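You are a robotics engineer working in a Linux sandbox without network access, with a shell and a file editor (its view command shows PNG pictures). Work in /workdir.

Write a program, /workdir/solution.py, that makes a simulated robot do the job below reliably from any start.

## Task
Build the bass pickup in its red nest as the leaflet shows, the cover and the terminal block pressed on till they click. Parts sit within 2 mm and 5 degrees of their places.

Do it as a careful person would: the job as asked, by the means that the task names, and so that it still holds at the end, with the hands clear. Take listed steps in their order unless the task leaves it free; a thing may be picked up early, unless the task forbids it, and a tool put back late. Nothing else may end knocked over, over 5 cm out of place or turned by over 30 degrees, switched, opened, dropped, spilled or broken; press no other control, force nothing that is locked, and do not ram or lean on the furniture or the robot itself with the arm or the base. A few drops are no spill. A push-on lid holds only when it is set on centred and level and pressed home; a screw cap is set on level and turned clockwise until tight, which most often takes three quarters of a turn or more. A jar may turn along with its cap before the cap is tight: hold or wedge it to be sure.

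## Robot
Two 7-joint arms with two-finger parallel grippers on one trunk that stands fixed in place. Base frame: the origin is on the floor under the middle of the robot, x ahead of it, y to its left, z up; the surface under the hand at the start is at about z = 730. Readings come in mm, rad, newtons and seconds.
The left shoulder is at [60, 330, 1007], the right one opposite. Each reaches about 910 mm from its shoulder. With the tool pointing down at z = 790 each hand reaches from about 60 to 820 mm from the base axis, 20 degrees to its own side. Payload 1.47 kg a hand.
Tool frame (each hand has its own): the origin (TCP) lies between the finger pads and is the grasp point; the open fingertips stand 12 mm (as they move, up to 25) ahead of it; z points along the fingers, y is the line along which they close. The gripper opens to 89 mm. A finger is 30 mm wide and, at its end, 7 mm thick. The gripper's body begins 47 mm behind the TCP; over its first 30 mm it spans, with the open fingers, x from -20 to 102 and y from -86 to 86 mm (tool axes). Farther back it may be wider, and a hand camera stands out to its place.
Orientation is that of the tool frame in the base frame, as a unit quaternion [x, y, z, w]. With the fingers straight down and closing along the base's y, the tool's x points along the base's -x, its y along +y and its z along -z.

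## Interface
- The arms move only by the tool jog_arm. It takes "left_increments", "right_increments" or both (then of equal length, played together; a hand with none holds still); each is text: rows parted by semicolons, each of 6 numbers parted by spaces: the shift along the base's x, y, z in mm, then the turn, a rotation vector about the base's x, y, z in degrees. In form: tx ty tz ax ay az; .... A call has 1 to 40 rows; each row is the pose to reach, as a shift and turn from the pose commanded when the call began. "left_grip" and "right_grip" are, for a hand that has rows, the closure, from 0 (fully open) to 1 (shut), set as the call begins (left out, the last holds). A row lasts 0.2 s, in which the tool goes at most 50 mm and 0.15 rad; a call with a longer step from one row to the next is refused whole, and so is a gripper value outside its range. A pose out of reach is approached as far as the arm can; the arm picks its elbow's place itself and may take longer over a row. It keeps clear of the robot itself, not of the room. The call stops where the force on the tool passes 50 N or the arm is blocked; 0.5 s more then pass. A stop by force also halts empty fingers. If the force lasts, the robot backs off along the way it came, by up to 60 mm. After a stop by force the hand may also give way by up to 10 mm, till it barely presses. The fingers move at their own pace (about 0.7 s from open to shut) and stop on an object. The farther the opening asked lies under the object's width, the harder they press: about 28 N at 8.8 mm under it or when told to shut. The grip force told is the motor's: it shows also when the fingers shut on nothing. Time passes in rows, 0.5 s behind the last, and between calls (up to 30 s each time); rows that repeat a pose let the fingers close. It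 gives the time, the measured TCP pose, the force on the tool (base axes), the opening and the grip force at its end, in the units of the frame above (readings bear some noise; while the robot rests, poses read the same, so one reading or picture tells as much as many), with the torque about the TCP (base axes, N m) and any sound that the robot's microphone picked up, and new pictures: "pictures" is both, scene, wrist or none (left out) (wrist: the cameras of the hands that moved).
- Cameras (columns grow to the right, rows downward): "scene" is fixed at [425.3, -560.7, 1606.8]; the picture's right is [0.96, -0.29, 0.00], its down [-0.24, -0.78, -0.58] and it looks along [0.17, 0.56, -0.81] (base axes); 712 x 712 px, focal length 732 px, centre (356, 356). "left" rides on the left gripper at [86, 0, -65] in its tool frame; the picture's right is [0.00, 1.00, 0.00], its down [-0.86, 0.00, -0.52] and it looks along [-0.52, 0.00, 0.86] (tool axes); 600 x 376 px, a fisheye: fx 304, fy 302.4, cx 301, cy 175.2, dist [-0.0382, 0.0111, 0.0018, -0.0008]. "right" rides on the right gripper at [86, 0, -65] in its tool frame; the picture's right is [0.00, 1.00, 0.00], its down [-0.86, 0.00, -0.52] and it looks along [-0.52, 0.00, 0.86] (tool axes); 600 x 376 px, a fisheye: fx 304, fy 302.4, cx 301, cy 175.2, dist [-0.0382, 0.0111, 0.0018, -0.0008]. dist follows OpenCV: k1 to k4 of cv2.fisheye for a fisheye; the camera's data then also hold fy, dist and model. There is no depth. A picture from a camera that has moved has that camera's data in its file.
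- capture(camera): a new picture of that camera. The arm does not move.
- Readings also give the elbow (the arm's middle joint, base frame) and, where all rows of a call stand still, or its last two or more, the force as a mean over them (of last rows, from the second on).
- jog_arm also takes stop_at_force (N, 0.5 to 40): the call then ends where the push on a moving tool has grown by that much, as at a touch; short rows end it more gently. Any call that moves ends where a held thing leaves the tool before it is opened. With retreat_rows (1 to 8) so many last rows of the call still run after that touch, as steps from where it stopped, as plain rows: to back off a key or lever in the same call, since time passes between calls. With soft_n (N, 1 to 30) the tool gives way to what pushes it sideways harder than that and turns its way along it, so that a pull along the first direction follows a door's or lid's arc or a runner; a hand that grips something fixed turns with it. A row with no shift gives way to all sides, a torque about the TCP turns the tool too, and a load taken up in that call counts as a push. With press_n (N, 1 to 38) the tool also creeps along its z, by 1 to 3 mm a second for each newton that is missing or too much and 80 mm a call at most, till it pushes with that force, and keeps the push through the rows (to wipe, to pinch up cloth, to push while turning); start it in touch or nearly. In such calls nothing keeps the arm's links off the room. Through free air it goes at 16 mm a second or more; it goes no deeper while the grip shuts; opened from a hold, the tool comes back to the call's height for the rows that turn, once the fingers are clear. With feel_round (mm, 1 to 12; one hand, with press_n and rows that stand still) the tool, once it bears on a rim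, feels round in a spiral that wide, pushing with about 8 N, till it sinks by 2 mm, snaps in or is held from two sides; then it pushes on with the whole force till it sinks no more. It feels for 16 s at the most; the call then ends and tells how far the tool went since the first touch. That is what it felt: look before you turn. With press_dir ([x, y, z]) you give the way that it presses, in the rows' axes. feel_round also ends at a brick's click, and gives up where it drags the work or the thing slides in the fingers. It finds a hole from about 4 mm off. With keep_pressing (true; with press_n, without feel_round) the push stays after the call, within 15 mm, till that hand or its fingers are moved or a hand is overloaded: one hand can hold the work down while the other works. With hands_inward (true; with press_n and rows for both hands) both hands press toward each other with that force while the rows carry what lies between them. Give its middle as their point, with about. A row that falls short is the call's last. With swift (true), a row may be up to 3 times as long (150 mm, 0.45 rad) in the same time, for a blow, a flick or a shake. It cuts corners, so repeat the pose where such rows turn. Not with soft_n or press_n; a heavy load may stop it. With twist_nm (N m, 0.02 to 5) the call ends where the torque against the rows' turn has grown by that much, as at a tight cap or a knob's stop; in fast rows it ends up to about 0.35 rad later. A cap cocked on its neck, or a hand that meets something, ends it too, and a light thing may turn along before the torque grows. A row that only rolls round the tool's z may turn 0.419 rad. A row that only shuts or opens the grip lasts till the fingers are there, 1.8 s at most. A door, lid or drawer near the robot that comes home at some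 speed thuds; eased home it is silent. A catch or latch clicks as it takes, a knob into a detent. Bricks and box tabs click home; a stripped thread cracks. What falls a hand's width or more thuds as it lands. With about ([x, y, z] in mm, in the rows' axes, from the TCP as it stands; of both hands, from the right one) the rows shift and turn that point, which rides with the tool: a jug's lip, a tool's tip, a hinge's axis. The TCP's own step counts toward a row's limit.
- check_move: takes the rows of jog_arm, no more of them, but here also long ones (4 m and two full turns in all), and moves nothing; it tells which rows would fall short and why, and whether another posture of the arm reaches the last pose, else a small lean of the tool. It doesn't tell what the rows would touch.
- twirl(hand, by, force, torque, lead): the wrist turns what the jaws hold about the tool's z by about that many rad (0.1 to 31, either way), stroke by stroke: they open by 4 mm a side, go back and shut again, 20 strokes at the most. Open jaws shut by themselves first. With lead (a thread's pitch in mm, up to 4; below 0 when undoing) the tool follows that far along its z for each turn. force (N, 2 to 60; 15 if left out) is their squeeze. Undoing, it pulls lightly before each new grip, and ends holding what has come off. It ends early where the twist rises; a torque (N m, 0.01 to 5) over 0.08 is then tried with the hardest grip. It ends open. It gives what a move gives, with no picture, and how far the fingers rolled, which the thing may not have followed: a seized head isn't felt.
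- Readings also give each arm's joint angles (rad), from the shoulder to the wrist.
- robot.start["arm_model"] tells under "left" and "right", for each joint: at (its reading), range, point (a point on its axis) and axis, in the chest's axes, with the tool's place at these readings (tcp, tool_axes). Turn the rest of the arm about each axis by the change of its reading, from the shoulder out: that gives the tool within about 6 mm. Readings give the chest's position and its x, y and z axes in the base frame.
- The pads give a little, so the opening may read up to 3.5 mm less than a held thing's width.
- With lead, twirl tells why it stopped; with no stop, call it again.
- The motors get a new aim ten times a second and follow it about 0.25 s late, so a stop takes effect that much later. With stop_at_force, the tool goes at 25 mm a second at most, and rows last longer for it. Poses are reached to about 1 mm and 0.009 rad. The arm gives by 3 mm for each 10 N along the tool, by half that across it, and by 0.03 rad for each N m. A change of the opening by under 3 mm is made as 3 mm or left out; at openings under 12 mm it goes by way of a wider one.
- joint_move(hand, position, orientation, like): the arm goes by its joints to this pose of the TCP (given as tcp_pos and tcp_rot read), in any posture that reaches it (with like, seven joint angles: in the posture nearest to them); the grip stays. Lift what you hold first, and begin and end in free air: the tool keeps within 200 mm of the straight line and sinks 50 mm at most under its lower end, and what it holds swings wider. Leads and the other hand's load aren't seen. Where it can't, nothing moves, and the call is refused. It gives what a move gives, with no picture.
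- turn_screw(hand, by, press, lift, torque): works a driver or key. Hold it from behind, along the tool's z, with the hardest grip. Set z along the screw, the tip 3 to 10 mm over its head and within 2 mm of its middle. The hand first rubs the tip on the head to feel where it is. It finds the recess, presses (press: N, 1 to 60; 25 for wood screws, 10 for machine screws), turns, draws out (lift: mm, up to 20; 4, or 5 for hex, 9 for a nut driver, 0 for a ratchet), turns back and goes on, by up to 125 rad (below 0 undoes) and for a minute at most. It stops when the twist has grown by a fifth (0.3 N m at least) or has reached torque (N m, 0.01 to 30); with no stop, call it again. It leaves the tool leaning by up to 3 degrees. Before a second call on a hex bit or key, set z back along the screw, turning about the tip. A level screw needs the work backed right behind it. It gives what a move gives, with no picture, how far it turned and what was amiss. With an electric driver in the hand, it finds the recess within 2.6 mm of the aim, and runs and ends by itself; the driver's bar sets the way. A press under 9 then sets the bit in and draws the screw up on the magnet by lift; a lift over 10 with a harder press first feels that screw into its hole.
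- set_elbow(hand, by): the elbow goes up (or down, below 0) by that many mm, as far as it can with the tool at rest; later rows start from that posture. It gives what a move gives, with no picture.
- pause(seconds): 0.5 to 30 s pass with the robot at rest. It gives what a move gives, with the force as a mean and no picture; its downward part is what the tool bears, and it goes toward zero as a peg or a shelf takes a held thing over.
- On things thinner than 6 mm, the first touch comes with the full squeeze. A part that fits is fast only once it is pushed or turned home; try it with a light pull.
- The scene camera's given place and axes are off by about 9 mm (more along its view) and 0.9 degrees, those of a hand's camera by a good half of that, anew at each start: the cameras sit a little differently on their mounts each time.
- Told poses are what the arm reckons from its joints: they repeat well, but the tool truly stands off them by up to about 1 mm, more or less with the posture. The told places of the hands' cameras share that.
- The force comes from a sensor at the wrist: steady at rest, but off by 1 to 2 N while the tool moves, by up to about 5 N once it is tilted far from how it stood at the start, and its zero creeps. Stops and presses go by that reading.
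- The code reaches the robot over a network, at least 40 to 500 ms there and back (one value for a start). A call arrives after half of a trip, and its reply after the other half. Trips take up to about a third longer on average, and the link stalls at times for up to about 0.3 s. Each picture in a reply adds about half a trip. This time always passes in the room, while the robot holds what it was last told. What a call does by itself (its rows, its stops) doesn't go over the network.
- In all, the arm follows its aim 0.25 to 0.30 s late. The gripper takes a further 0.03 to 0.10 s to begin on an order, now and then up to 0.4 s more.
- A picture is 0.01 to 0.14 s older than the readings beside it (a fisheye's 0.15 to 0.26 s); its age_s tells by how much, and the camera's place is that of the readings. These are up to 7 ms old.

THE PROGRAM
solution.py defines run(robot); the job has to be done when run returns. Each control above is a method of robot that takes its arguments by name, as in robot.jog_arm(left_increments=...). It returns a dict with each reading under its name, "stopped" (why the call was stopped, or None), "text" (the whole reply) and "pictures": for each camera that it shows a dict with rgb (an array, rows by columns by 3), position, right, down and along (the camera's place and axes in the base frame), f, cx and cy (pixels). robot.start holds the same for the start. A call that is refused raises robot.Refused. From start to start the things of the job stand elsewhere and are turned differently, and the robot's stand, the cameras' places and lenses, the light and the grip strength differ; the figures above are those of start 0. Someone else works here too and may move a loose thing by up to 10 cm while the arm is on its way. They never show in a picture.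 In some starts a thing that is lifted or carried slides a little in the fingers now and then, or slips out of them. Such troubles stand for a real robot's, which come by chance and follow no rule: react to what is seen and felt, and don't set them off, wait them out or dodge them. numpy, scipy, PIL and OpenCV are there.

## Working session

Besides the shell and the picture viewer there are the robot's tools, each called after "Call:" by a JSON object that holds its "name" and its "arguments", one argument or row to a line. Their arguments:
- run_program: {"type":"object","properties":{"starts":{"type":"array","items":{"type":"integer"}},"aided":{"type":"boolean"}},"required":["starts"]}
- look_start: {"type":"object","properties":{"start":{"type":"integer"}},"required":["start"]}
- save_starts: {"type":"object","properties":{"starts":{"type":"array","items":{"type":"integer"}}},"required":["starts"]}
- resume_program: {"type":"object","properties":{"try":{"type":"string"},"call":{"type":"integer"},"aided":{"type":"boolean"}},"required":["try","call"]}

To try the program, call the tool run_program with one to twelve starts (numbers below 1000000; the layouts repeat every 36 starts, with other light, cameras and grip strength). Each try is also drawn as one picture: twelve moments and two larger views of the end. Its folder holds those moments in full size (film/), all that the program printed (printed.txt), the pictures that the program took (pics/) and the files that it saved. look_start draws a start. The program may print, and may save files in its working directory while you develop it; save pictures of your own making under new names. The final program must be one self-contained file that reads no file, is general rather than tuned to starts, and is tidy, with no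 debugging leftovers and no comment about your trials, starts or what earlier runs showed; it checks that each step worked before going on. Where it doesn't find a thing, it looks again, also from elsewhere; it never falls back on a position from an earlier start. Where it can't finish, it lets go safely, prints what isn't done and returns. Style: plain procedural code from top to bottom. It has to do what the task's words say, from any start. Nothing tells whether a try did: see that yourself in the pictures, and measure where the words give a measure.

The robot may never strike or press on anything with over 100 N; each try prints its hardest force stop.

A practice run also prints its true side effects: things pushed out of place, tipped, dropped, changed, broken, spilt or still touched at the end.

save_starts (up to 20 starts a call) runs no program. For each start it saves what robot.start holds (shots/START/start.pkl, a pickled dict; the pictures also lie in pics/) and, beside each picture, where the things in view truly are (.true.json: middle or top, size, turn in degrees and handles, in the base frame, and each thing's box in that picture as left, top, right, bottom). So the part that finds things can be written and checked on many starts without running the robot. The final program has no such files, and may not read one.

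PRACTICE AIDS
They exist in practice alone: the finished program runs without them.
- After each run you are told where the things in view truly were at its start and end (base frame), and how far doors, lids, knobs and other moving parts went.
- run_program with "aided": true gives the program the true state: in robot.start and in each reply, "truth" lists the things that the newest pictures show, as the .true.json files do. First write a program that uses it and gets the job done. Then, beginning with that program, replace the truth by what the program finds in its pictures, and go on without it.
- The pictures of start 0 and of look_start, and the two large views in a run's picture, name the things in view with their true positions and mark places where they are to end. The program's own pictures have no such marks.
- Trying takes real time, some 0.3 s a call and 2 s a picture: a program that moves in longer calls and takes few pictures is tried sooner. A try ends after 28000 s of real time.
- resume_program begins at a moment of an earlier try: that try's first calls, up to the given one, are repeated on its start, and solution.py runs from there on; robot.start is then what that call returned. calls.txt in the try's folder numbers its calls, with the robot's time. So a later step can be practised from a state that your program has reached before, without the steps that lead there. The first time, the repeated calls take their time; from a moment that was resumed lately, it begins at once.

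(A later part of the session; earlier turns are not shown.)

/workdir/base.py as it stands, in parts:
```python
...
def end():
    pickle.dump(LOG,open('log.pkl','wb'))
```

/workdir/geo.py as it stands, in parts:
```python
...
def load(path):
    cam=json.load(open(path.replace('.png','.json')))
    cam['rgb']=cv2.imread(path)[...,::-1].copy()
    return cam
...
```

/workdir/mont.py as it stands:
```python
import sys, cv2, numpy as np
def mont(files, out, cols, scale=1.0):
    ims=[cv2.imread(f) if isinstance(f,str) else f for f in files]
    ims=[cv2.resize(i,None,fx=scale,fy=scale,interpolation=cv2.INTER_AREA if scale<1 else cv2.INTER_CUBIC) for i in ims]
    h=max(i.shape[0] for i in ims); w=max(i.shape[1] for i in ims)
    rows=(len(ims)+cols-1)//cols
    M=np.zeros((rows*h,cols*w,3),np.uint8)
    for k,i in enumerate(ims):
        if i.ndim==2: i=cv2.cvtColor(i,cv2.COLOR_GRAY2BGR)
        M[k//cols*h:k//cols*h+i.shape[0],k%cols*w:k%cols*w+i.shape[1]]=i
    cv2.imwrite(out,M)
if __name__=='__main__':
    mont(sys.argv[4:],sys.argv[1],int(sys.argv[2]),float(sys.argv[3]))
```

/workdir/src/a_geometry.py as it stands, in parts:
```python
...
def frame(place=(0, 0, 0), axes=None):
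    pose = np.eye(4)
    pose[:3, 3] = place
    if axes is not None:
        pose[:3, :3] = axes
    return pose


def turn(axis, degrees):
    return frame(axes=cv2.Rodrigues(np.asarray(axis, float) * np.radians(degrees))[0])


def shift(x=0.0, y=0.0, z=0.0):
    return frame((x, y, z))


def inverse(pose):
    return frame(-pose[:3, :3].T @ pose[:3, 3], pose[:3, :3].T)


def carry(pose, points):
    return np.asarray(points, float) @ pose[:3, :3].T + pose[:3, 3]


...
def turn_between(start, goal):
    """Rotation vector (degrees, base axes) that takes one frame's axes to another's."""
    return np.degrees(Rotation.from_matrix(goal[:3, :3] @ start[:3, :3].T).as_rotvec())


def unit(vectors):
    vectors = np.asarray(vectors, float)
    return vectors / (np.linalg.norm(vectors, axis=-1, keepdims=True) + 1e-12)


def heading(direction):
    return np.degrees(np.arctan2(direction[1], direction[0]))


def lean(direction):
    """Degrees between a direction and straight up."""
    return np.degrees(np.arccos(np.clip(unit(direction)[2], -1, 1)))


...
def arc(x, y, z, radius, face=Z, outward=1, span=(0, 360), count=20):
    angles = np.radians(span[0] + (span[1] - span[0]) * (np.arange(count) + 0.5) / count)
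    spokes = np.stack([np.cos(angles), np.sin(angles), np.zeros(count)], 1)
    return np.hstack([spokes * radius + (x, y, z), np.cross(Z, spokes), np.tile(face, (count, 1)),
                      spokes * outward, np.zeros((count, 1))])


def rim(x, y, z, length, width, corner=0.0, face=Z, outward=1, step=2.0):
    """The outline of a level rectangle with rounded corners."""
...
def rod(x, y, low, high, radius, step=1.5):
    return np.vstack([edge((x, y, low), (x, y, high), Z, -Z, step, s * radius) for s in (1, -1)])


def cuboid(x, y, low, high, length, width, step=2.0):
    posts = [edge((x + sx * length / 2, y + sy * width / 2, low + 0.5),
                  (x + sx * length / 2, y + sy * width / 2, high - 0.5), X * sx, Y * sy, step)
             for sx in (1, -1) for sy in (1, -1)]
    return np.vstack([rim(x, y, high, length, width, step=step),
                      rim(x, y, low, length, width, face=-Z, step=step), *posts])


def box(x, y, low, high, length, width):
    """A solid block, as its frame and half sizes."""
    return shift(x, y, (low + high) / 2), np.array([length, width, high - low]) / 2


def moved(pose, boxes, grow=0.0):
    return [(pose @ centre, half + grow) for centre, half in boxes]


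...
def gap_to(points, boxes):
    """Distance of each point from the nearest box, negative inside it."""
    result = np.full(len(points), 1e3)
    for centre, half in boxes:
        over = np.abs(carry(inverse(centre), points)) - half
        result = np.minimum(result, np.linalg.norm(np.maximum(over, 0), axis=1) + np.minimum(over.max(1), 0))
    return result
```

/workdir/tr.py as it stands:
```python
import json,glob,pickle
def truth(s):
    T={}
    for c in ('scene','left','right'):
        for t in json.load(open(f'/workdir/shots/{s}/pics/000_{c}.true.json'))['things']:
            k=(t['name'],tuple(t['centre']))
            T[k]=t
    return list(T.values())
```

```bash
cd /workdir; cat > src/b_parts.py <<'E'


# ---------------------------------------------------------------- the parts
# A part's frame lies in the middle of its body, with z up as the part sits in the
# pickup. The jaws take it across y. The nest's frame lies on its top, amid its guides,
# with x toward the header's end.

SIZE = {"baseplate": (126.4, 54, 5), "spacer": (62, 6, 6), "magnet": (62, 12, 6),
        "cream": (95, 22, 13), "black": (95, 22, 13), "pole": (9, 9, 22),
        "cover": (101.5, 52.2, 19.4), "block": (12, 22, 15)}
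MIDDLE, ROW, PITCH, PIN, SIDE_POCKET, HEADER = -10.0, 11.7, 19.05, 42.7, 20.2, 54.5
HOLES = [(k - 1.5) * PITCH for k in range(4)]
NEST_HEIGHT, MAT_HEIGHT = 22.0, 10.0

# The leaflet's steps: each part's name and its seat (the baseplate's on the nest, the others' on the baseplate).
SEATS = {"baseplate": shift(0, 0, 2.5),
         "spacer 1": shift(MIDDLE, SIDE_POCKET, 3), "spacer 2": shift(MIDDLE, -SIDE_POCKET, 3),
         "magnet": shift(MIDDLE, 0, 3),
         "cream bobbin": shift(MIDDLE, ROW, 12.5), "black bobbin": shift(MIDDLE, -ROW, 12.5),
         **{f"pole {k + 1}": shift(MIDDLE + HOLES[k % 4], ROW if k < 4 else -ROW, 13.5) for k in range(8)},
         "cover": shift(MIDDLE, 0, 12.2), "block": shift(HEADER, 0, 10)}

# How far above its seat a part first meets what guides it, and from how high it may slide home alone.
ENTRY = {"baseplate": 3.7, "spacer": 2.5, "magnet": 2.5, "cream": 11.5, "black": 11.5,
         "pole": 16.5, "cover": 16.5, "block": 7.0}
SLIDE = {"baseplate": 0.5, "spacer": 0.6, "magnet": 0.6, "cream": 6.5, "black": 6.5,
         "pole": 10.0, "cover": 0.0, "block": 0.0}


def kind_of(name):
    return name.split()[0]


def edges_of_nest():
    guides = [rim(s * 67, 0, 3.7, 6, 40) for s in (1, -1)]
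    guides += [rim(s * 55.7, t * 30.8, 3.7, 13.5, 6) for s in (1, -1) for t in (1, -1)]
    return np.vstack([rim(-2, 0, 0, 176, 90, 6, step=3), *guides])


def edges_of_baseplate():
    length, width, _ = SIZE["baseplate"]
    pieces = [rim(0, 0, 2.5, length, width, 3), rim(0, 0, -2.5, length, width, 3, face=-Z),
              cuboid(HEADER, 0, 2.5, 9.5, 5, 15, 1.2), rim(MIDDLE, 0, 2.5, 63.2, 13.1, outward=-1, step=3)]
    for s in (1, -1):
        pieces.append(rim(MIDDLE, s * SIDE_POCKET, 2.5, 63.2, 7, outward=-1, step=3))
        pieces += [rod(MIDDLE + t * PIN, s * ROW, 3.5, 14.5, 1.5) for t in (1, -1)]
    return np.vstack(pieces)


def edges_of_bobbin():
    return np.vstack([rim(0, 0, 6.5, 95, 22, 9), rim(0, 0, -6.5, 95, 22, 9, face=-Z),
                      *[arc(x, 0, 6.5, 5, outward=-1) for x in HOLES],
                      *[arc(s * PIN, 0, 6.5, 2, outward=-1, count=8) for s in (1, -1)]])


def edges_of_cover():
    length, width, height = SIZE["cover"]
    return np.vstack([rim(0, 0, height / 2, length, width, 3), rim(0, 0, -height / 2, length, width, 3, face=-Z),
                      *[arc(x, s * ROW, height / 2, 5.5, outward=-1, count=16) for x in HOLES for s in (1, -1)]])


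def edges_of_pole():
    return np.vstack([arc(0, 0, 11, 4, count=24), arc(0, 0, -11, 4, face=-Z, count=24), rod(0, 0, -9.5, 9.5, 4.5)])


EDGES = {"nest": edges_of_nest(), "baseplate": edges_of_baseplate(),
         "spacer": cuboid(0, 0, -3, 3, 62, 6), "magnet": cuboid(0, 0, -3, 3, 62, 12),
         "cream": edges_of_bobbin(), "black": edges_of_bobbin(), "pole": edges_of_pole(),
         "cover": edges_of_cover(), "block": cuboid(0, 0, -7.5, 7.5, 12, 22, 1.2)}

SOLIDS = {kind: [(frame(), np.array(size) / 2)] for kind, size in SIZE.items()}
SOLIDS["baseplate"] += [box(HEADER, 0, 2.5, 9.5, 5, 15)]
SOLIDS["baseplate"] += [box(MIDDLE + t * PIN, s * ROW, 2.5, 17.5, 3, 3) for s in (1, -1) for t in (1, -1)]
SOLIDS["nest"] = [box(-2, 0, -NEST_HEIGHT, 0, 176, 90), *[box(s * 67, 0, 0, 3.7, 6, 40) for s in (1, -1)],
                  *[box(s * 55.7, t * 30.8, 0, 3.7, 13.5, 6) for s in (1, -1) for t in (1, -1)]]


def spins_of(kind):
    """The turns about its own z that leave a part looking the same."""
    step = {"baseplate": 360, "pole": 15}.get(kind, 180)
    return np.array([turn(Z, angle) for angle in range(0, 360, step)])


def roll_of(pose):
    """How many degrees a part is rolled about its y, away from upright, to the nearest quarter turn."""
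    return int(90 * round(np.degrees(np.arctan2(-pose[2, 0], pose[2, 2])) / 90)) % 360


def half_height(kind, pose):
    return np.abs(pose[2, :3]) @ SIZE[kind] / 2
E
cat > src/c_motion.py <<'E'


# ---------------------------------------------------------------- what is known

HANDS = ("right", "left")
SIDE = {"left": 1, "right": -1}
DOWN = turn(Y, 180)
MOUNT = frame((86.2, 0, -65), np.array([[0, 1, 0], [-0.8563, 0, -0.5165], [-0.5165, 0, 0.8563]]).T)
ELBOW_OUT = [-1.0, 1.5, 2.0, 1.96, -1.3, 1.95, -2.1]
FULL_OPEN = 89.0

session = {}    # the robot, and the hand that is at work
arms = {}       # for each hand: its last readings and its camera's calibration
bench = {}      # the nest, the mat and the fixed things around them
loose = {}      # for each kind, the poses of the parts that lie about
fitted = {}     # for each part that is in, its pose on the baseplate (the baseplate's on the nest)


def pose_in_nest(name):
    on_nest = bench["nest"] @ fitted["baseplate"]
    return on_nest if name == "baseplate" else on_nest @ fitted[name]


def assembly(without=()):
    boxes = moved(bench["nest"], SOLIDS["nest"])
    for name in fitted:
        if name not in without:
            boxes += moved(pose_in_nest(name), SOLIDS[kind_of(name)])
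    return boxes


def obstacles(beside=None):
    """Boxes for all that a hand could hit. The part at the given pose gets no margin."""
    if "nest" not in bench:
        return [box(650, 0, 600, 800, 900, 1400)]
    boxes = bench["floors"] + bench["fixtures"] + assembly()
    for kind, poses in loose.items():
        for pose in poses:
            boxes += moved(pose, SOLIDS[kind], 0 if pose is beside else np.array([2.5, 2.5, 1.0]))
    return boxes


# ---------------------------------------------------------------- the arms

def fingertip(width):
    """How far the fingertips stand ahead of the TCP at an opening."""
    return np.sqrt(55 ** 2 - (width / 2 - 9) ** 2) - 29.6


def hand_boxes(narrow, wide):
    """Boxes, in the tool's frame, for all that the hand fills between two openings."""
    tip = fingertip(np.clip(18, narrow, wide))
    boxes = [box(0, 0, -47, tip - 40, 40, wide + 72), box(0, 0, -77, -47, 42, 172), box(82, 0, -110, -47, 44, 50),
             box(0, 0, -140, -77, 90, 130), box(0, 0, -200, -140, 160, 160), box(0, 0, -320, -200, 220, 220)]
    inner = narrow / 2 + 0.3
    for outer, back, front in ((wide / 2 + 7.6, tip - 16.5, tip), (wide / 2 + 12.6, tip - 40, tip - 16)):
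        boxes += [box(0, s * (inner + outer) / 2, back, front, 30, outer - inner) for s in (1, -1)]
    return boxes


def to_shoulder(hand, tools):
    """From the wrist to the shoulder, for one tool frame or a stack of them."""
    return np.array([60, 330 * SIDE[hand], 1007]) - (tools[..., :3, 3] - 246.8 * tools[..., :3, 2])


def wrist_angle(hand, tools):
    """The angle (degrees) that the last joint would take, with the elbow held out to the side."""
    way = to_shoulder(hand, tools)
    bend = np.sqrt(np.maximum(361 ** 2 - np.sum(way ** 2, -1, keepdims=True) / 4, 0))
    elbow = 0.55 * way + 0.8 * bend * SIDE[hand] * unit(np.cross(way, Z))
    seen = np.arctan2(np.sum(elbow * tools[..., :3, 1], -1), np.sum(elbow * tools[..., :3, 0], -1))
    return (SIDE[hand] * np.degrees(seen) + 10.6) % 360 - 180


def strain(hand, tools):
    """How awkward tool frames are for an arm: zero at ease, infinite out of reach."""
    way = to_shoulder(hand, tools)
    span = np.linalg.norm(way, axis=-1)
    along = np.sum(way * tools[..., :3, 2], -1)
    stretch = np.hypot(along, np.sqrt(span ** 2 - along ** 2) - 76)
    wrist = np.abs(wrist_angle(hand, tools))
    cost = (np.maximum(stretch - 615, 0) / 20) ** 2 + (np.maximum(wrist - 130, 0) / 15) ** 2
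    cost = cost + (np.maximum(along / span - 0.3, 0) / 0.2) ** 2 + (np.maximum(380 - span, 0) / 40) ** 2
    return np.where((stretch > 641) | (wrist > 158) | (along > 0.65 * span) | (span < 300), np.inf, cost)


def note(reply):
    """Take over a reply's readings, and return a view for each hand camera's picture in it."""
    views = {}
    for hand, arm in arms.items():
        told = frame(reply[hand + "_tcp_pos"], Rotation.from_quat(reply[hand + "_tcp_rot"]).as_matrix())
        picture = reply["pictures"].get(hand)
        if picture:
            axes = Rotation.from_matrix(np.array([picture["right"], picture["down"], picture["along"]]).T)
            finer = frame(picture["position"], axes.as_matrix()) @ inverse(MOUNT)
            arm["biases"].append(finer[:3, 3] - told[:3, 3])
            told = finer
        else:
            told[:3, 3] += np.mean(arm["biases"][-6:], 0) if arm["biases"] else 0
        arm.update(told=told, width=reply[hand + "_width"], force=np.array(reply[hand + "_force"]),
                   wrist=np.degrees(reply[hand + "_joint angles"][6]))
        if picture:
            views[hand] = {"hand": hand, "told": told, "width": arm["width"], "rgb": picture["rgb"],
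                           "light": (picture["rgb"].astype(np.float32) / 255) ** 2.2,
                           "fx": picture["f"], "fy": picture["fy"], "cx": picture["cx"], "cy": picture["cy"],
                           "dist": list(picture["dist"])}
    return views


def tool(hand):
    return frame(arms[hand]["offset"]) @ arms[hand]["told"]


def raised(pose, height):
    return shift(z=height) @ pose


def between(start, goal, step=45.0):
    """Frames on the straight, shortest way to a goal, each within one row of the last."""
    way, swing = goal[:3, 3] - start[:3, 3], turn_between(start, goal)
    count = max(1, int(np.ceil(max(np.linalg.norm(way) / step, np.linalg.norm(swing) / 8))))
    return [frame(start[:3, 3] + way * k / count, (turn(swing, k / count) @ start)[:3, :3])
            for k in range(1, count + 1)]


def rows_text(start, frames):
    rows = [np.r_[pose[:3, 3] - start[:3, 3], turn_between(start, pose)] for pose in frames]
    return "; ".join(" ".join(f"{value:.3f}" for value in row) for row in rows)


def jog(hand, frames, opening=None, look=False, **options):
    """Move a hand through frames. Returns the reply, with the view under "view" if one was asked for."""
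    frames = list(frames) + [frames[-1]] * (2 if look else 0)
    start = tool(hand)
    if opening is not None:
        options[hand + "_grip"] = float(np.clip(1 - opening / FULL_OPEN, 0, 1))
    while True:
        options[hand + "_increments"] = rows_text(start, frames[:40])
        last = len(frames) <= 40
        reply = session["robot"].jog_arm(pictures="wrist" if look and last else "none", **options)
        reply["view"] = note(reply).get(hand)
        if last or reply["stopped"]:
            return reply
        start, frames = tool(hand), frames[40:]


def route(hand, start, goal, wrist):
    """Frames from start to goal, with the hand turning the way round that its wrist allows."""
    swing = np.cross(start[:3, 2], goal[:3, 2])
    swing = unit(swing) * np.degrees(np.arctan2(np.linalg.norm(swing), start[:3, 2] @ goal[:3, 2]))
    twist = heading((turn(swing, 1) @ start)[:3, :3].T @ goal[:3, 0])
    twist += 360 * round((SIDE[hand] * (wrist - wrist_angle(hand, goal)) - twist) / 360)
    way = goal[:3, 3] - start[:3, 3]
    count = int(max(np.linalg.norm(way) / 40, (abs(twist) + np.linalg.norm(swing)) / 7.9)) + 1
    return np.array([frame(start[:3, 3] + way * part, (turn(swing, part) @ start @ turn(Z, twist * part))[:3, :3])
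                     for part in np.arange(count + 1) / count])


def safe_route(hand, goal, boxes):
    """A route that rises over all in its way, and swerves toward the robot round what is too tall."""
    start = tool(hand)
    straight = route(hand, start, goal, arms[hand]["wrist"])
    boxes, around = moved(frame(), boxes, 5.0), obstacles()
    choices = []
    for swerve in (0, 40, 80, 130):
        path = straight.copy()
        path[:, 0, 3] -= swerve * np.sin(np.linspace(0, np.pi, len(path))) ** 0.5
        needed = path[:, 2, 3] + lift_needed(path, boxes, around) + 6
        needed = ndimage.maximum_filter1d(np.maximum(needed, path[:, 2, 3]), 3, mode="nearest")
        path[:, 2, 3] = np.minimum(np.maximum.accumulate(needed), np.maximum.accumulate(needed[::-1])[::-1])
        excess = path[:, 2, 3].max() - straight[:, 2, 3].max()
        choices.append((max(excess - 60, 0) + 0.1 * swerve + 20 * np.isinf(strain(hand, path)).sum(), path))
        if choices[-1][0] <= 0.1 * swerve:
            break
    path = min(choices, key=lambda choice: choice[0])[1]
    frames = between(start, path[0], 15) + [path[0]] if path[0][2, 3] > start[2, 3] + 0.5 else []
    for here, there in zip(path[:-1], path[1:]):
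        frames += between(here, there)
    return frames + (between(path[-1], goal, 20) if path[-1][2, 3] > goal[2, 3] + 0.01 else [])


def travel(hand, goal, opening=None, load=(), look=False):
    """Bring a hand to a goal through free air, after the other hand has made room."""
    other = session.get("hand")
    session["hand"] = hand
    if other not in (None, hand):
        park(other)
    width = arms[hand]["width"]
    boxes = hand_boxes(*sorted((width, width if opening is None else opening))) + list(load)
    return jog(hand, safe_route(hand, goal, boxes), opening, look)


def park(hand):
    """Take an empty hand out to its own side, turning it only as far as needed."""
    goals = np.array([shift(400, 470 * SIDE[hand], 950) @ turn(Z, yaw) @ DOWN for yaw in range(0, 360, 15)])
    angles = wrist_angle(hand, goals)
    goal = goals[np.argmin(np.abs(angles - np.clip(arms[hand]["wrist"], -110, 110)))]
    width = arms[hand]["width"]
    jog(hand, safe_route(hand, goal, hand_boxes(width, width)))
E
python3 - <<'E'
s=open('/workdir/src/a_geometry.py').read()
if 'def lift_needed' not in s:
    s+='''

def lift_needed(tools, boxes, around):
    """For each tool frame, how far it must rise before its boxes clear the boxes around (below 0: room to spare)."""
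    placed = tools[:, None] @ np.array([centre for centre, _ in boxes])
    halves = np.array([half for _, half in boxes])
    stands, sizes = np.array([centre for centre, _ in around]), np.array([half for _, half in around])
    extents = (np.abs(placed[..., :3, :3]) @ halves[..., None])[..., 0]
    spans = (np.abs(stands[:, :3, :3]) @ sizes[..., None])[..., 0]
    apart = placed[:, :, None, :3, 3] - stands[:, :3, 3]
    apart[..., :2] = np.abs(apart[..., :2])
    n, b, m = np.nonzero((apart < extents[:, :, None] + spans + (0, 0, 20)).all(-1))
    own, other = placed[n, b, :3, :3], stands[m, :3, :3]
    a, c = own.transpose(0, 2, 1), other.transpose(0, 2, 1)
    axes = np.concatenate([a, c, np.cross(a[:, :, None], c[:, None]).reshape(-1, 9, 3)], 1)
    touch = np.abs(axes @ own) @ halves[b, :, None] + np.abs(axes @ other) @ sizes[m, :, None] + 1e-4
    offset = axes @ (placed[n, b, :3, 3] - stands[m, :3, 3])[..., None]
    rate = np.where(np.abs(axes[..., 2:]) < 1e-9, 1e-9, axes[..., 2:])
    first, second = ((-touch - offset) / rate)[..., 0], ((touch - offset) / rate)[..., 0]
    low, high = np.minimum(first, second).max(1), np.maximum(first, second).min(1)
    result = np.full(len(tools), -20.0)
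    np.maximum.at(result, n[low < high], high[low < high])
    return result
'''
    open('/workdir/src/a_geometry.py','w').write(s)
E
tail -30 src/a_geometry.py | head -8
```

```text
def gap_to(points, boxes):
    """Distance of each point from the nearest box, negative inside it."""
    result = np.full(len(points), 1e3)
    for centre, half in boxes:
        over = np.abs(carry(inverse(centre), points)) - half
        result = np.minimum(result, np.linalg.norm(np.maximum(over, 0), axis=1) + np.minimum(over.max(1), 0))
    return result
```

```bash
cd /workdir; cat > src/e_planning.py <<'E'


# ---------------------------------------------------------------- planning a move

DEPTHS = {"baseplate": (4.3, 3.4, 2.6), "spacer": (3, 5), "magnet": (3, 5), "cream": (10, 7, 4.5),
          "black": (10, 7, 4.5), "pole": (8.2, 12, 16), "cover": (14, 9), "block": (11.2, 9, 6.5)}
LOOK_HEIGHT = 45.0


def release_opening(kind):
    return max(SIZE[kind][1] + 4.5, 12.5)


def grasps(kind, roll, tilts):
    """Costs and tool frames (in the part's frame) of the ways to hold a part that lies with this roll.

    A positive tilt leans the hand so that its camera rises."""
    length, width, height = SIZE[kind]
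    rest = turn(Y, -roll)
    top = half_height(kind, turn(Y, roll))
    xs = np.arange(-1, 1.1) if kind == "pole" else np.arange(0.5 - length / 2, length / 2)
    face = np.stack(np.meshgrid(xs, [0], np.arange(0.25 - height / 2, height / 2, 0.5)), -1).reshape(-1, 3)
    offsets = (0, -8, 8, -16, 16) if length > 20 else np.arange(-8, 8.1, 2 if roll else 4)
    found = []
    for tilt in tilts:
        slope = abs(np.sin(np.radians(tilt)))
        for depth in (d for d in DEPTHS[kind] if d < 2 * top):
            anchor = min(15, 0.4 * depth / max(slope, 1e-3))
            for offset in offsets:
                hold = (shift(offset, 0, top - depth + anchor * slope) @ turn(Y, tilt) @ DOWN
                        @ shift(np.sign(tilt) * (15 - anchor), 0, -fingertip(width)))
                for grasp in (rest @ hold, rest @ turn(Z, 180) @ hold):
                    on_pad = carry(inverse(grasp), face)
                    on_pad = (np.abs(on_pad[:, 0]) < 15) & (on_pad[:, 2] < fingertip(width))
                    if on_pad.sum() >= 16:
                        lever = abs(carry(turn(Y, roll), face[on_pad])[:, 0].mean())
                        cost = 60 / on_pad.sum() + lever / 6 + abs(offset) / 20 + (tilt / 12) ** 2 * (1 if tilt > 0 else 2)
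                        found.append((cost, grasp))
    return np.array([cost for cost, _ in found]), np.array([grasp for _, grasp in found])


def best_move(kind, pose, holds, goals, goal_costs, slide):
    """The cheapest way for one hand to take a part and let it go at most `slide` above one of the goals."""
    width = SIZE[kind][1]
    costs, holds = holds
    spins = spins_of(kind)[:12] if kind == "pole" and not roll_of(pose) else np.array([frame()])
    takes = (pose @ spins)[None] @ holds[:, None]
    around = obstacles(beside=pose)
    rest = [solid for solid in around if not any(np.allclose(solid[0], own[0]) for own in moved(pose, SOLIDS[kind]))]
    take_costs = np.array([np.maximum(strain(hand, takes), strain(hand, raised(takes, LOOK_HEIGHT)))
                           + (0 if hand == session.get("hand") else 0.3) for hand in HANDS]) + costs[:, None]
    bounds = take_costs.min(2)
    best = {"cost": np.inf}
    for h, g in zip(*np.unravel_index(np.argsort(bounds, axis=None), bounds.shape)):
        if bounds[h, g] + goal_costs.min() >= best["cost"]:
            break
        puts = goals @ holds[g]
        put_costs = goal_costs + np.maximum(strain(HANDS[h], puts), strain(HANDS[h], raised(puts, 25)))
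        keep = np.flatnonzero(bounds[h, g] + put_costs < best["cost"])
        if not len(keep):
            continue
        openings = (max(width + 10, 15), release_opening(kind))
        lifts = np.array([lift_needed(takes[g], hand_boxes(width, opening), around) for opening in openings])
        options = np.where(lifts < -0.5, take_costs[h, g] + [[0], [2]], np.inf)
        o, s = np.unravel_index(options.argmin(), options.shape)
        keep = keep[options[o, s] + put_costs[keep] < best["cost"]]
        if not len(keep):
            continue
        drops = np.maximum(lift_needed(puts[keep], hand_boxes(width, release_opening(kind)), rest) + 0.4, 0)
        totals = np.where(drops <= slide, options[o, s] + put_costs[keep] + drops * 2 / (slide + 1), np.inf)
        k = totals.argmin()
        if totals[k] < best["cost"]:
            best = {"cost": totals[k], "hand": HANDS[h], "take": takes[g, s], "grasp": holds[g],
                    "opening": openings[o], "goal": goals[keep[k]], "drop": drops[k]}
    return best if np.isfinite(best["cost"]) else None


def seat_of(name):
    return (bench["nest"] if name == "baseplate" else pose_in_nest("baseplate")) @ SEATS[name]


def free_spots(name, pose, roll):
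    """Poses on the mat, with their costs, from which the next move of a part with this roll is easy."""
    kind = kind_of(name)
    mat, mat_half = bench["floors"][1]
    level = mat[2, 3] + mat_half[2]
    own = moved(pose, SOLIDS[kind])
    around = [solid for solid in obstacles(beside=pose) if not any(np.allclose(solid[0], mine[0]) for mine in own)]
    points = np.stack(np.meshgrid(np.arange(420, 720, 10), np.arange(-320, 321, 10), [level + 4]), -1).reshape(-1, 3)
    room = np.minimum(gap_to(points, around[2:]), (mat_half - np.abs(carry(inverse(mat), points)))[:, :2].min(1) + 8)
    awkward = np.maximum(45 - room, 0) / 10 + np.hypot(points[:, 0] - 520, points[:, 1] / 2) / 80
    chosen = []
    for k in np.argsort(np.where(room > 22, awkward, np.inf))[:np.sum(room > 22)]:
        if len(chosen) < 40 and all(np.linalg.norm(points[k] - points[j]) > 28 for j in chosen):
            chosen.append(k)
    rolled = turn(Y, roll)
    goals = np.array([shift(*points[k, :2], level + half_height(kind, rolled)) @ turn(Z, yaw) @ rolled
                      for k in chosen for yaw in range(0, 360, 30)]).reshape(-1, 4, 4)
    costs = np.repeat(awkward[chosen], 12)
    seat = seat_of(name)
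    hands = HANDS if roll else [min(HANDS, key=lambda hand: np.linalg.norm(to_shoulder(hand, seat @ DOWN)))]
    hold_costs, holds = grasps(kind, roll, (50,) if roll else (0,))
    tops = [hold for hold in holds[np.argsort(hold_costs)] if not roll or hold[2, 2] < 0 or roll == 180][:2]
    onward = np.full(len(goals), np.inf)
    for hold in tops:
        clear = lift_needed(goals @ hold, hand_boxes(SIZE[kind][1], SIZE[kind][1] + 14), around) < 0
        onward = np.minimum(onward, np.where(clear, np.min([strain(hand, goals @ hold) for hand in hands], 0), np.inf))
    footprint = moved(shift(z=0.5), SOLIDS[kind][:1], np.array([5.0, 5.0, 5.0]))
    on_mat = (np.abs(inverse(mat) @ goals @ [[s * SIZE[kind][0] / 2 for s in (1, -1)], [0, 0], [0, 0], [1, 1]])[:, :2]
              < mat_half[:2, None] - SIZE[kind][1] / 2).all((1, 2))
    costs = costs + onward + np.where(on_mat & (lift_needed(goals, footprint, around[2:]) < 0), 0, np.inf)
    return goals[np.isfinite(costs)], costs[np.isfinite(costs)]


def plan(name, pose):
    """The next move for a part: to its seat if a hand can do that well, else to a better pose on the mat."""
    kind, roll = kind_of(name), roll_of(pose)
    usual = grasps(kind, roll, (0, 7, 14, 20, 26, 33, 40, -7, -14, -20))
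    direct = None
    if roll == 0:
        seats = seat_of(name) @ spins_of(kind)
        direct = best_move(kind, pose, usual, seats, np.zeros(len(seats)), SLIDE[kind])
        if direct:
            direct["seat"] = True
            if direct["cost"] < 10:
                return direct
    else:
        goals, costs = free_spots(name, pose, roll - 90)
        if kind == "block" and len(goals):
            short = goals @ turn(Y, 12)
            short[:, 2, 3] += half_height(kind, short[0]) - half_height(kind, goals[0])
            goals, costs = np.concatenate([goals, short]), np.r_[costs, costs + 2]
        if len(goals):
            move = best_move(kind, pose, grasps(kind, roll, (48, 52, 56, -26, -30, -34)), goals, costs, 3.5)
            if move:
                return move
    goals, costs = free_spots(name, pose, roll)
    move = best_move(kind, pose, usual, goals, costs, 1.0) if len(goals) else None
    return direct if direct and (not move or direct["cost"] < move["cost"] + 3) else move
E
cat > dev_world.py <<'E'
# development helper: fill the world model from the truth list
def world_from_truth(T):
    mag=[t for t in T if t['name']=='bar magnet'][0]['centre']
    n=np.array([mag[0]+25.5,mag[1]-191.3,761.7])
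    bench['nest']=shift(*n)@turn(Z,-90)
    bench['floors']=[box(650,0,600,729.7,1200,2000),box(n[0]+130,n[1],729.7,739.7,600,800)]
    bench['fixtures']=[box(n[0]-15,n[1]-238,740,748,24,154),box(n[0]+40,n[1]-238,740,748,24,154),
        box(n[0]-110,n[1]+170,740,748,44,10),box(n[0]-110,n[1]+240,740,748,44,10),
        (shift(n[0]+160,n[1],740)@turn(Y,30)@shift(50,0,150),np.array([50,210,150.]))]
    loose.clear(); fitted.clear()
    for t in T:
        k=truth_kind(t)
        if k: loose.setdefault(k,[]).append(truth_pose(t))
def truth_kind(t):
    for w,k in (('baseplate','baseplate'),('magnet','magnet'),('spacer','spacer'),('black','black'),('cream','cream'),('pole','pole'),('cover','cover'),('block','block')):
        if w in t['name']: return k
def truth_pose(t):
    k=truth_kind(t); c=np.array(t['centre'],float); yaw=t['yaw']
    if k=='baseplate': return shift(c[0],c[1],max(c[2]-7.5,742.2))@turn(Z,yaw)
    if k=='pole' and t['tilt']>45: return shift(c[0],c[1],734.2)@turn(Y,90)
    if k=='block':
        r=t['tilt']; return shift(c[0],c[1],t['foot_top_z'][0]-.3+(6 if r==90 else 7.5))@turn(Z,yaw+180)@turn(Y,r)
    if t['tilt']>1: return shift(c[0],c[1],max(c[2],739.7+SIZE[k][2]/2))@turn(Z,yaw)
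    return shift(c[0],c[1],t['foot_top_z'][0]-.3+SIZE[k][2]/2)@turn(Z,yaw)
E
cat > lib.py <<'E'
import glob as _g
for _f in sorted(_g.glob('/workdir/src/*.py')): exec(compile(open(_f).read(),_f,'exec'))
exec(open('/workdir/dev_world.py').read())
np.set_printoptions(precision=2,suppress=True,linewidth=200)
E
cat > t_plan.py <<'E'
exec(open('lib.py').read())
from tr import truth
import sys,time
for s in map(int,sys.argv[1:]):
    world_from_truth(truth(s)); session.clear(); out=[]; t0=time.process_time()
    for name in SEATS:
        k=kind_of(name); line=name[:3]
        pose=loose[k][0]
        for it in range(5):
            m=plan(name,pose)
            if not m: line+=' FAIL'; loose[k].pop(0); fitted[name]=SEATS[name]; break
            session['hand']=m['hand']
            line+=' %s%d/%d(%.0f,d%.0f)'%(m['hand'][0].upper(),lean(-m['take'][:3,2])*np.sign(m['take'][2,0]),lean(-(m['goal']@m['grasp'])[:3,2]),m['cost'],m['drop'])
            if m.get('seat'): loose[k].pop(0); fitted[name]=SEATS[name]; break
            pose=m['goal']; r=roll_of(pose); pose=shift(*pose[:2,3],739.7+half_height(k,turn(Y,r)))@turn(Z,heading(pose[:3,1])-90)@turn(Y,r); loose[k][0]=pose
        out.append(line)
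    print(s,bench['nest'][:2,3],'%.0fs'%(time.process_time()-t0),' | '.join(out))
E
python3 t_plan.py 0 2 4 15 17 21
```

```text
0 [702.5 -76.3] 2s bas R0/0(1,d0) | spa L0/0(1,d0) R0/0(2,d0) | spa L14/14(5,d0) | mag L20/20(7,d0) | cre L26/26(7,d0) | bla L20/20(6,d5) | pol R7/7(3,d3) | pol R7/7(3,d3) | pol R7/7(3,d3) | pol R0/0(2,d3) | pol R0/0(2,d3) | pol R0/0(2,d3) | pol R0/0(2,d3) | pol R7/7(2,d3) | cov R0/0(0,d0) | blo R-26/64(13,d3) R0/0(0,d0)
2 [652.5  23.7] 4s bas R0/0(1,d0) | spa L0/0(1,d0) | spa L0/0(1,d0) | mag L0/0(0,d0) | cre L7/7(1,d0) | bla L0/0(2,d5) | pol R7/7(3,d3) | pol L0/0(2,d3) | pol R0/0(3,d3) | pol R14/14(4,d7) | pol R0/0(0,d0) R-26/64(14,d2) L0/0(2,d3) | pol R0/0(2,d3) | pol R0/0(2,d3) | pol R0/0(2,d3) | cov R0/0(0,d0) | blo L-26/64(12,d3) L0/0(1,d0)
4 [ 703.5 -126.3] 2s bas R0/0(1,d0) | spa L0/0(1,d0) R0/0(1,d0) | spa L26/26(9,d0) | mag R14/14(4,d0) | cre L20/20(5,d0) R0/0(0,d0) | bla L0/0(1,d0) R0/0(2,d5) | pol R0/0(2,d3) | pol R0/0(2,d3) | pol R0/0(2,d3) | pol R0/0(2,d3) | pol R0/0(2,d3) | pol R0/0(2,d3) | pol R0/0(2,d3) | pol R14/14(4,d6) | cov R0/0(0,d0) | blo R52/26(24,d3) R0/0(0,d0)
15 [702.5  73.7] 2s bas L0/0(1,d0) | spa L0/0(1,d0) | spa L0/0(1,d0) | mag L0/0(0,d0) | cre L20/20(4,d0) | bla L0/0(2,d5) | pol L0/0(2,d3) | pol R14/14(6,d7) | pol L0/0(3,d3) | pol L7/7(3,d3) | pol L14/14(4,d5) | pol L0/0(2,d3) | pol L0/0(2,d3) | pol R14/14(4,d6) | cov L20/20(4,d0) | blo L26/26(9,d0) L-26/64(13,d3) L7/7(1,d0)
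17 [702.5  73.7] 2s bas L0/0(1,d0) | spa L0/0(1,d0) | spa L0/0(1,d0) | mag L0/0(0,d0) | cre FAIL | bla FAIL | pol L0/0(2,d3) | pol R14/14(6,d7) | pol R14/14(5,d7) | pol R14/14(4,d7) | pol L0/0(2,d3) | pol R14/14(4,d7) | pol L0/0(2,d3) | pol R7/7(4,d7) | cov L0/0(0,d0) | blo R40/40(14,d0) L-26/64(13,d3) L7/7(1,d0)
21 [652.5 -26.3] 14s bas L0/0(1,d0) | spa L0/0(1,d0) | spa L0/0(1,d0) | mag L0/0(0,d0) | cre L7/7(2,d0) | bla L0/0(2,d5) | pol R14/14(4,d7) | pol R0/0(2,d3) | pol R0/0(2,d3) | pol R0/0(2,d3) | pol R0/0(2,d3) | pol R0/0(2,d3) | pol R0/0(2,d3) | pol R0/0(2,d3) | cov R0/0(0,d0) | blo R0/0(1,d0) R0/0(0,d0) R0/0(0,d0) R0/0(0,d0) R0/0(0,d0)
```

```bash
cd /workdir; python3 - <<'E'
from tr import *
import numpy as np
for s in range(36):
    o=[]
    for t in truth(s):
        c=t['centre']; d=min((np.array([c[0]-60,c[1]-y]) for y in (330,-330)),key=np.linalg.norm); r=np.linalg.norm(d)
        if r>725: o.append('%s %d,%d r%d off-radial %d'%(t['name'][:8],c[0],c[1],r,(t['yaw']-np.degrees(np.arctan2(d[1],d[0]))+90)%180-90))
    print(s,' | '.join(o))
E
python3 t_plan.py $(seq 0 17) | grep -o "^[0-9]* \|[a-z]*\( [LR][^ ]*\)* FAIL" | tr '\n' ' ' & python3 t_plan.py $(seq 18 35) > /tmp/o2; wait; grep -o "^[0-9]* \|[a-z]*\( [LR][^ ]*\)* FAIL" /tmp/o2| tr '\n' ' '
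```

```text
0 cream co 860,243 r804 off-radial -19 | pole pie 794,-367 r734 off-radial 3
1 cream co 805,379 r746 off-radial -2 | pole pie 721,-12 r733 off-radial 42
2 pole pie 749,-7 r760 off-radial -18
3 cream co 810,302 r750 off-radial 38 | pole pie 754,-78 r738 off-radial -70
4 cream co 817,154 r777 off-radial 23 | pole pie 807,-201 r758 off-radial -22
5 cream co 815,70 r798 off-radial 85
6 cream co 767,15 r773 off-radial -75 | pole pie 752,-83 r734 off-radial -10
7 cream co 767,18 r772 off-radial -50
8 pole pie 761,55 r753 off-radial 50 | pole pie 753,-87 r734 off-radial 60
9 black co 752,86 r733 off-radial 24 | cream co 894,194 r845 off-radial 46
10 black co 764,98 r741 off-radial -78 | pole pie 726,20 r734 off-radial 59
11 cream co 812,275 r754 off-radial -59
12 cream co 812,219 r760 off-radial -84 | pole pie 741,-2 r755 off-radial -15 | terminal 730,50 r726 off-radial 57
13 black co 811,209 r760 off-radial -28 | cream co 823,110 r794 off-radial -73 | terminal 781,-462 r732 off-radial 86
14 cream co 809,403 r752 off-radial 0 | terminal 745,-80 r729 off-radial -53
15 cream co 845,390 r787 off-radial -9 | pole pie 763,-77 r747 off-radial 24 | terminal 798,-44 r791 off-radial -59
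16 cream co 823,110 r794 off-radial -73
17 black co 800,203 r750 off-radial 76 | cream co 909,336 r849 off-radial 25 | terminal 788,34 r785 off-radial -88
18 black co 806,106 r778 off-radial -86 | cream co 839,346 r779 off-radial -63 | pole pie 769,-139 r734 off-radial -88
19 cream co 790,380 r731 off-radial -59
20 pole pie 730,-27 r735 off-radial -33
21 pole pie 747,-4 r760 off-radial 85
22 cream co 802,310 r742 off-radial 22
23 
24 cream co 827,272 r769 off-radial 15
25 cream co 824,234 r770 off-radial 26
26 cream co 829,417 r773 off-radial 67 | pole pie 792,-21 r794 off-radial -23
27 cream co 823,290 r764 off-radial -3
28 cream co 861,261 r803 off-radial -58
29 cream co 791,246 r735 off-radial -16
30 cream co 797,409 r741 off-radial -21
31 cream co 862,205 r811 off-radial 38 | pole pie 755,25 r758 off-radial 4 | terminal 764,-53 r756 off-radial -11
32 cream co 869,316 r809 off-radial 0 | pole pie 762,58 r752 off-radial -85 | pole pie 736,62 r727 off-radial -50
33 cream co 772,58 r762 off-radial -63
34 cream co 878,279 r819 off-radial 30 | pole pie 779,107 r752 off-radial 44 | pole pie 779,-95 r756 off-radial -57
35 cream co 864,111 r833 off-radial 16
0  1  2  3  4  5  cre FAIL 6  7  8  9  cre FAIL 10  bla FAIL 11  12  cre FAIL 13  cre FAIL blo FAIL 14  15  16  cre FAIL 17  cre FAIL bla FAIL 18  cre FAIL bla FAIL 19  20  21  22  23  cre FAIL 24  25  26  cre FAIL 27  28  cre FAIL 29  30  31  cre FAIL 32  cre FAIL 33  34  35  cre FAIL 
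```

```bash
cd /workdir; cat >> src/c_motion.py <<'E'


def viewpoint(hands, point, distance, yaw=None):
    """The hand and the tool frame from which a camera sees a point best, from about that yaw if one is given."""
    aim = MOUNT @ turn(X, 6) @ shift(z=distance)
    around, choices = obstacles(), []
    for hand in hands:
        across = unit(np.cross(Z, to_shoulder(hand, frame(point))))
        for tilt in (0, 10, 20, 30, 40):
            for angle in range(0, 360, 15):
                pose = turn(across, tilt) @ turn(Z, angle) @ DOWN
                pose[:3, 3] = point - (pose @ aim)[:3, 3]
                steep = lean(-(pose @ aim)[:3, 2])
                away = (np.linalg.norm(turn_between(tool(hand), pose)) / 150 if yaw is None
                        else abs((angle - yaw + 180) % 360 - 180) / 20)
                choices.append((strain(hand, pose) + tilt / 10 + (steep / 30) ** 2 + away
                                + (0 if hand == session.get("hand") else 1), hand, pose))
    clear = lift_needed(np.array([pose for _, _, pose in choices]), hand_boxes(12, FULL_OPEN), around) < -12
    cost, hand, pose = min((choice for choice, ok in zip(choices, clear) if ok), key=lambda choice: choice[0])
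    return (hand, pose) if np.isfinite(cost) else (None, None)


def get_ready(robot):
    """Take the first readings and swing both elbows out, which lets each hand cross the middle."""
    for known in (session, arms, bench, loose, fitted):
        known.clear()
    session["robot"] = robot
    for hand in HANDS:
        arms[hand] = {"biases": [], "offset": np.zeros(3), "mount": MOUNT}
    note(robot.start)
    for hand in ("left", "right"):
        note(robot.joint_move(hand=hand, position=[450, 380 * SIDE[hand], 980], orientation=[0, 1, 0, 0],
                              like=ELBOW_OUT))


def survey_pose(hand, y):
    """The tool frame that puts a hand's camera high over the bench at that y."""
    pose = turn(Z, 90 * SIDE[hand]) @ turn(Y, 15) @ DOWN
    pose[:3, 3] = np.array([620, y, 1045]) - (pose @ MOUNT)[:3, 3]
    return pose
E
cat > ex.py <<'E'
import pickle
def run(robot):
    D=[]
    get_ready(robot)
    def keep(r,tag):
        v=dict(r['view']); v.pop('light'); v['tag']=tag; v['truth']=r.get('truth'); v['time']=r['time_s']; v['stopped']=r['stopped']
        v['q']=r[v['hand']+'_joint angles']; v['elbow']=r[v['hand']+'_elbow']; D.append(v)
        if r['stopped'] or 'out of reach' in r['text']: print(tag,r['stopped'],[k+str(r[k]) for k in r if 'reach' in k])
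        e=arms[v['hand']]['wrist']-wrist_angle(v['hand'],tool(v['hand']))
        if abs(e)>15: print(tag,'wrist error',e,arms[v['hand']]['wrist'])
    TT={}
    def add(r):
        for t in r['truth']:
            key=t['name'] if t['name'] not in('pole piece','maple spacer') else (t['name'],tuple(t['centre']))
            TT[key]=t
    add(robot.start)
    for hand,ys in (('left',(340,190,20)),('right',(-360,-190,-20))):
        for y in ys:
            r=travel(hand,survey_pose(hand,y),look=True); keep(r,'survey'); add(r)
        world_from_truth(list(TT.values()))
        for yaw in (160*SIDE[hand],0):
            h,p=viewpoint([hand],bench['nest'][:3,3],200,yaw)
            r=travel(hand,p,look=True); keep(r,'nest'); add(r)
    world_from_truth(list(TT.values()))
    used={}
    for name in SEATS:
        k=kind_of(name); i=used.get(k,0); used[k]=i+1
        if i>=len(loose.get(k,[])): print('missing',name); continue
        pose=loose[k][i]
        if k=='pole' and i>3 and not roll_of(pose) and pose[2,3]>745: continue
        fitted['baseplate']=SEATS['baseplate']
        m=plan(name,pose)
        fitted.clear()
        if m and -0.13<m['take'][2,0]<0.5: h,p=m['hand'],raised(m['take'],LOOK_HEIGHT)
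        else: h,p=viewpoint(HANDS,pose[:3,3],165)
        if h is None: print('no view',name); continue
        r=travel(h,p,opening=89,look=True); keep(r,k); D[-1]['guess']=pose
        if k=='block':
            for a in (0,180):
                h,p=viewpoint(HANDS,pose[:3,3],140,heading(pose[:3,1])-90+a)
                if h: r=travel(h,p,opening=89,look=True); keep(r,'block2'); D[-1]['guess']=pose
    print(r['time_s'])
    pickle.dump(D,open('data.pkl','wb'))
E
cat > mk.sh <<'E'
#!/bin/bash
# mk.sh [extra files]: build solution.py
cd /workdir; cat src/*.py "$@" > solution.py; python3 -m pyflakes solution.py 2>/dev/null | head; python3 -c "compile(open('solution.py').read(),'s','exec')"; wc -l solution.py
E
chmod +x mk.sh; ./mk.sh dev_world.py ex.py
```

```text
731 solution.py
```

Call:
{"name": "run_program", "arguments": {
  "starts": [2,17],
  "aided": true
}}

```text
start 2: the program ran to its end; ended at 137 s after 33 calls; force stops 0; side effects: none; picture: runs/008_start2/film.png
truly, at the start (base frame, mm): pickup baseplate middle [459.0, -40.0, 747.0], turned 85.0 degrees; bar magnet middle [627.0, 215.0, 751.0], turned -90.0 degrees; maple spacer middle [617.0, 315.0, 751.0], turned -90.0 degrees; maple spacer middle [657.0, 315.0, 751.0], turned -90.0 degrees; black coil bobbin middle [506.0, 213.0, 746.0], turned -71.0 degrees; cream coil bobbin middle [782.0, 344.0, 746.0], turned -176.0 degrees; pole piece middle [741.0, -128.0, 751.0], turned -11.0 degrees; pole piece middle [553.0, -5.0, 751.0], turned -26.0 degrees; pole piece middle [669.0, -112.0, 751.0], turned -110.0 degrees; pole piece middle [749.0, -7.0, 751.0], turned -173.0 degrees; pole piece middle [466.0, 123.0, 735.0], turned 84.0 degrees; pole piece middle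 [717.0, -145.0, 751.0], turned -43.0 degrees; pole piece middle [706.0, -361.0, 751.0], turned -171.0 degrees; pole piece middle [754.0, -284.0, 751.0], turned 41.0 degrees; pickup cover middle [469.0, -202.0, 748.0], turned -115.0 degrees; terminal block middle [529.0, 68.0, 746.0], turned -112.0 degrees
truly, at the end (base frame, mm): pickup baseplate middle [459.0, -40.0, 747.0], turned 85.0 degrees; black coil bobbin middle [506.0, 213.0, 746.0], turned -71.0 degrees; pole piece middle [741.0, -128.0, 751.0], turned -11.0 degrees; pole piece middle [553.0, -5.0, 751.0], turned -26.0 degrees; pole piece middle [669.0, -112.0, 751.0], turned -110.0 degrees; pole piece middle [749.0, -7.0, 751.0], turned -173.0 degrees; pole piece middle [466.0, 123.0, 735.0], turned 84.0 degrees; pole piece middle [717.0, -145.0, 751.0], turned -43.0 degrees; pole piece middle [706.0, -361.0, 751.0], turned -171.0 degrees; pole piece middle [754.0, -284.0, 751.0], turned 41.0 degrees; pickup cover middle [469.0, -202.0, 748.0], turned -115.0 degrees; terminal block middle [529.0, 68.0, 746.0], turned -112.0 degrees; pickup nest middle [652.0, 25.0, 753.0], turned -90.0 degrees; teal job board middle [740.0, 25.0, 739.0], turned -90.0 degrees; leaflet middle [904.0, 25.0, 873.0], turned -90.0 degrees
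137.1

start 17: the program ran to its end; ended at 125 s after 31 calls; force stops 0; side effects: none; picture: runs/008_start17/film.png
truly, at the start (base frame, mm): pickup baseplate middle [493.0, -12.0, 746.0], turned -113.0 degrees; bar magnet middle [677.0, 265.0, 751.0], turned -90.0 degrees; maple spacer middle [667.0, 365.0, 751.0], turned -90.0 degrees; maple spacer middle [707.0, 365.0, 751.0], turned -90.0 degrees; black coil bobbin middle [800.0, 203.0, 746.0], turned -113.0 degrees; cream coil bobbin middle [909.0, 336.0, 746.0], turned -154.0 degrees; pole piece middle [623.0, -63.0, 751.0], turned 116.0 degrees; pole piece middle [652.0, -177.0, 751.0], turned -161.0 degrees; pole piece middle [716.0, -286.0, 751.0], turned -28.0 degrees; pole piece middle [724.0, -207.0, 751.0], turned -52.0 degrees; pole piece middle [617.0, -18.0, 751.0], turned -4.0 degrees; pole piece middle [753.0, -259.0, 751.0], turned -96.0 degrees; pole piece middle [608.0, 59.0, 751.0], turned 129.0 degrees; pole piece middle [584.0, -257.0, 751.0], turned 66.0 degrees; pickup cover middle [579.0, 145.0, 750.0], turned -130.0 degrees; terminal block middle [788.0, 34.0, 746.0], turned -111.0 degrees
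truly, at the end (base frame, mm): pickup baseplate middle [493.0, -12.0, 746.0], turned -113.0 degrees; bar magnet middle [677.0, 265.0, 751.0], turned -90.0 degrees; maple spacer middle [667.0, 365.0, 751.0], turned -90.0 degrees; maple spacer middle [707.0, 365.0, 751.0], turned -90.0 degrees; black coil bobbin middle [800.0, 203.0, 746.0], turned -113.0 degrees; cream coil bobbin middle [909.0, 336.0, 746.0], turned -154.0 degrees; pole piece middle [652.0, -177.0, 751.0], turned -161.0 degrees; pole piece middle [716.0, -286.0, 751.0], turned -28.0 degrees; pole piece middle [724.0, -207.0, 751.0], turned -52.0 degrees; pole piece middle [753.0, -259.0, 751.0], turned -96.0 degrees; pole piece middle [584.0, -257.0, 751.0], turned 66.0 degrees; pickup cover middle [608.0, 199.0, 750.0], turned -132.0 degrees; terminal block middle [788.0, 34.0, 746.0], turned -111.0 degrees; teal job board middle [790.0, 75.0, 739.0], turned -90.0 degrees; pickup nest middle [702.0, 75.0, 753.0], turned -90.0 degrees; leaflet middle [954.0, 75.0, 873.0], turned -90.0 degrees
124.6
```

```bash
cd /workdir; cat > vd.py <<'E'
import pickle,sys,cv2
from mont import mont
D=pickle.load(open(sys.argv[1]+'/data.pkl','rb'))
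idx=eval(sys.argv[2]); ims=[]
for i in idx:
    im=D[i]['rgb'][::-1,::-1,::-1].copy(); cv2.putText(im,'%d %s %s'%(i,D[i]['tag'],D[i]['hand']),(60,30),0,0.7,(0,255,255),2); ims.append(im)
mont(ims,'v/a.png',3)
print([(i,d['tag']) for i,d in enumerate(D)])
E
python3 vd.py runs/008_start2 "range(12)"; python3 -c "
import pickle
D=pickle.load(open('runs/008_start2/data.pkl','rb'))
print([t for d in D for t in d['truth'] if t['name'] in ('leaflet','teal job board','pickup nest')][:3])"
```

```text
[(0, 'survey'), (1, 'survey'), (2, 'survey'), (3, 'nest'), (4, 'nest'), (5, 'survey'), (6, 'survey'), (7, 'survey'), (8, 'nest'), (9, 'nest'), (10, 'baseplate'), (11, 'spacer'), (12, 'spacer'), (13, 'magnet'), (14, 'cream'), (15, 'black'), (16, 'pole'), (17, 'pole'), (18, 'pole'), (19, 'pole'), (20, 'pole'), (21, 'cover'), (22, 'block'), (23, 'block2'), (24, 'block2')]
[]
```

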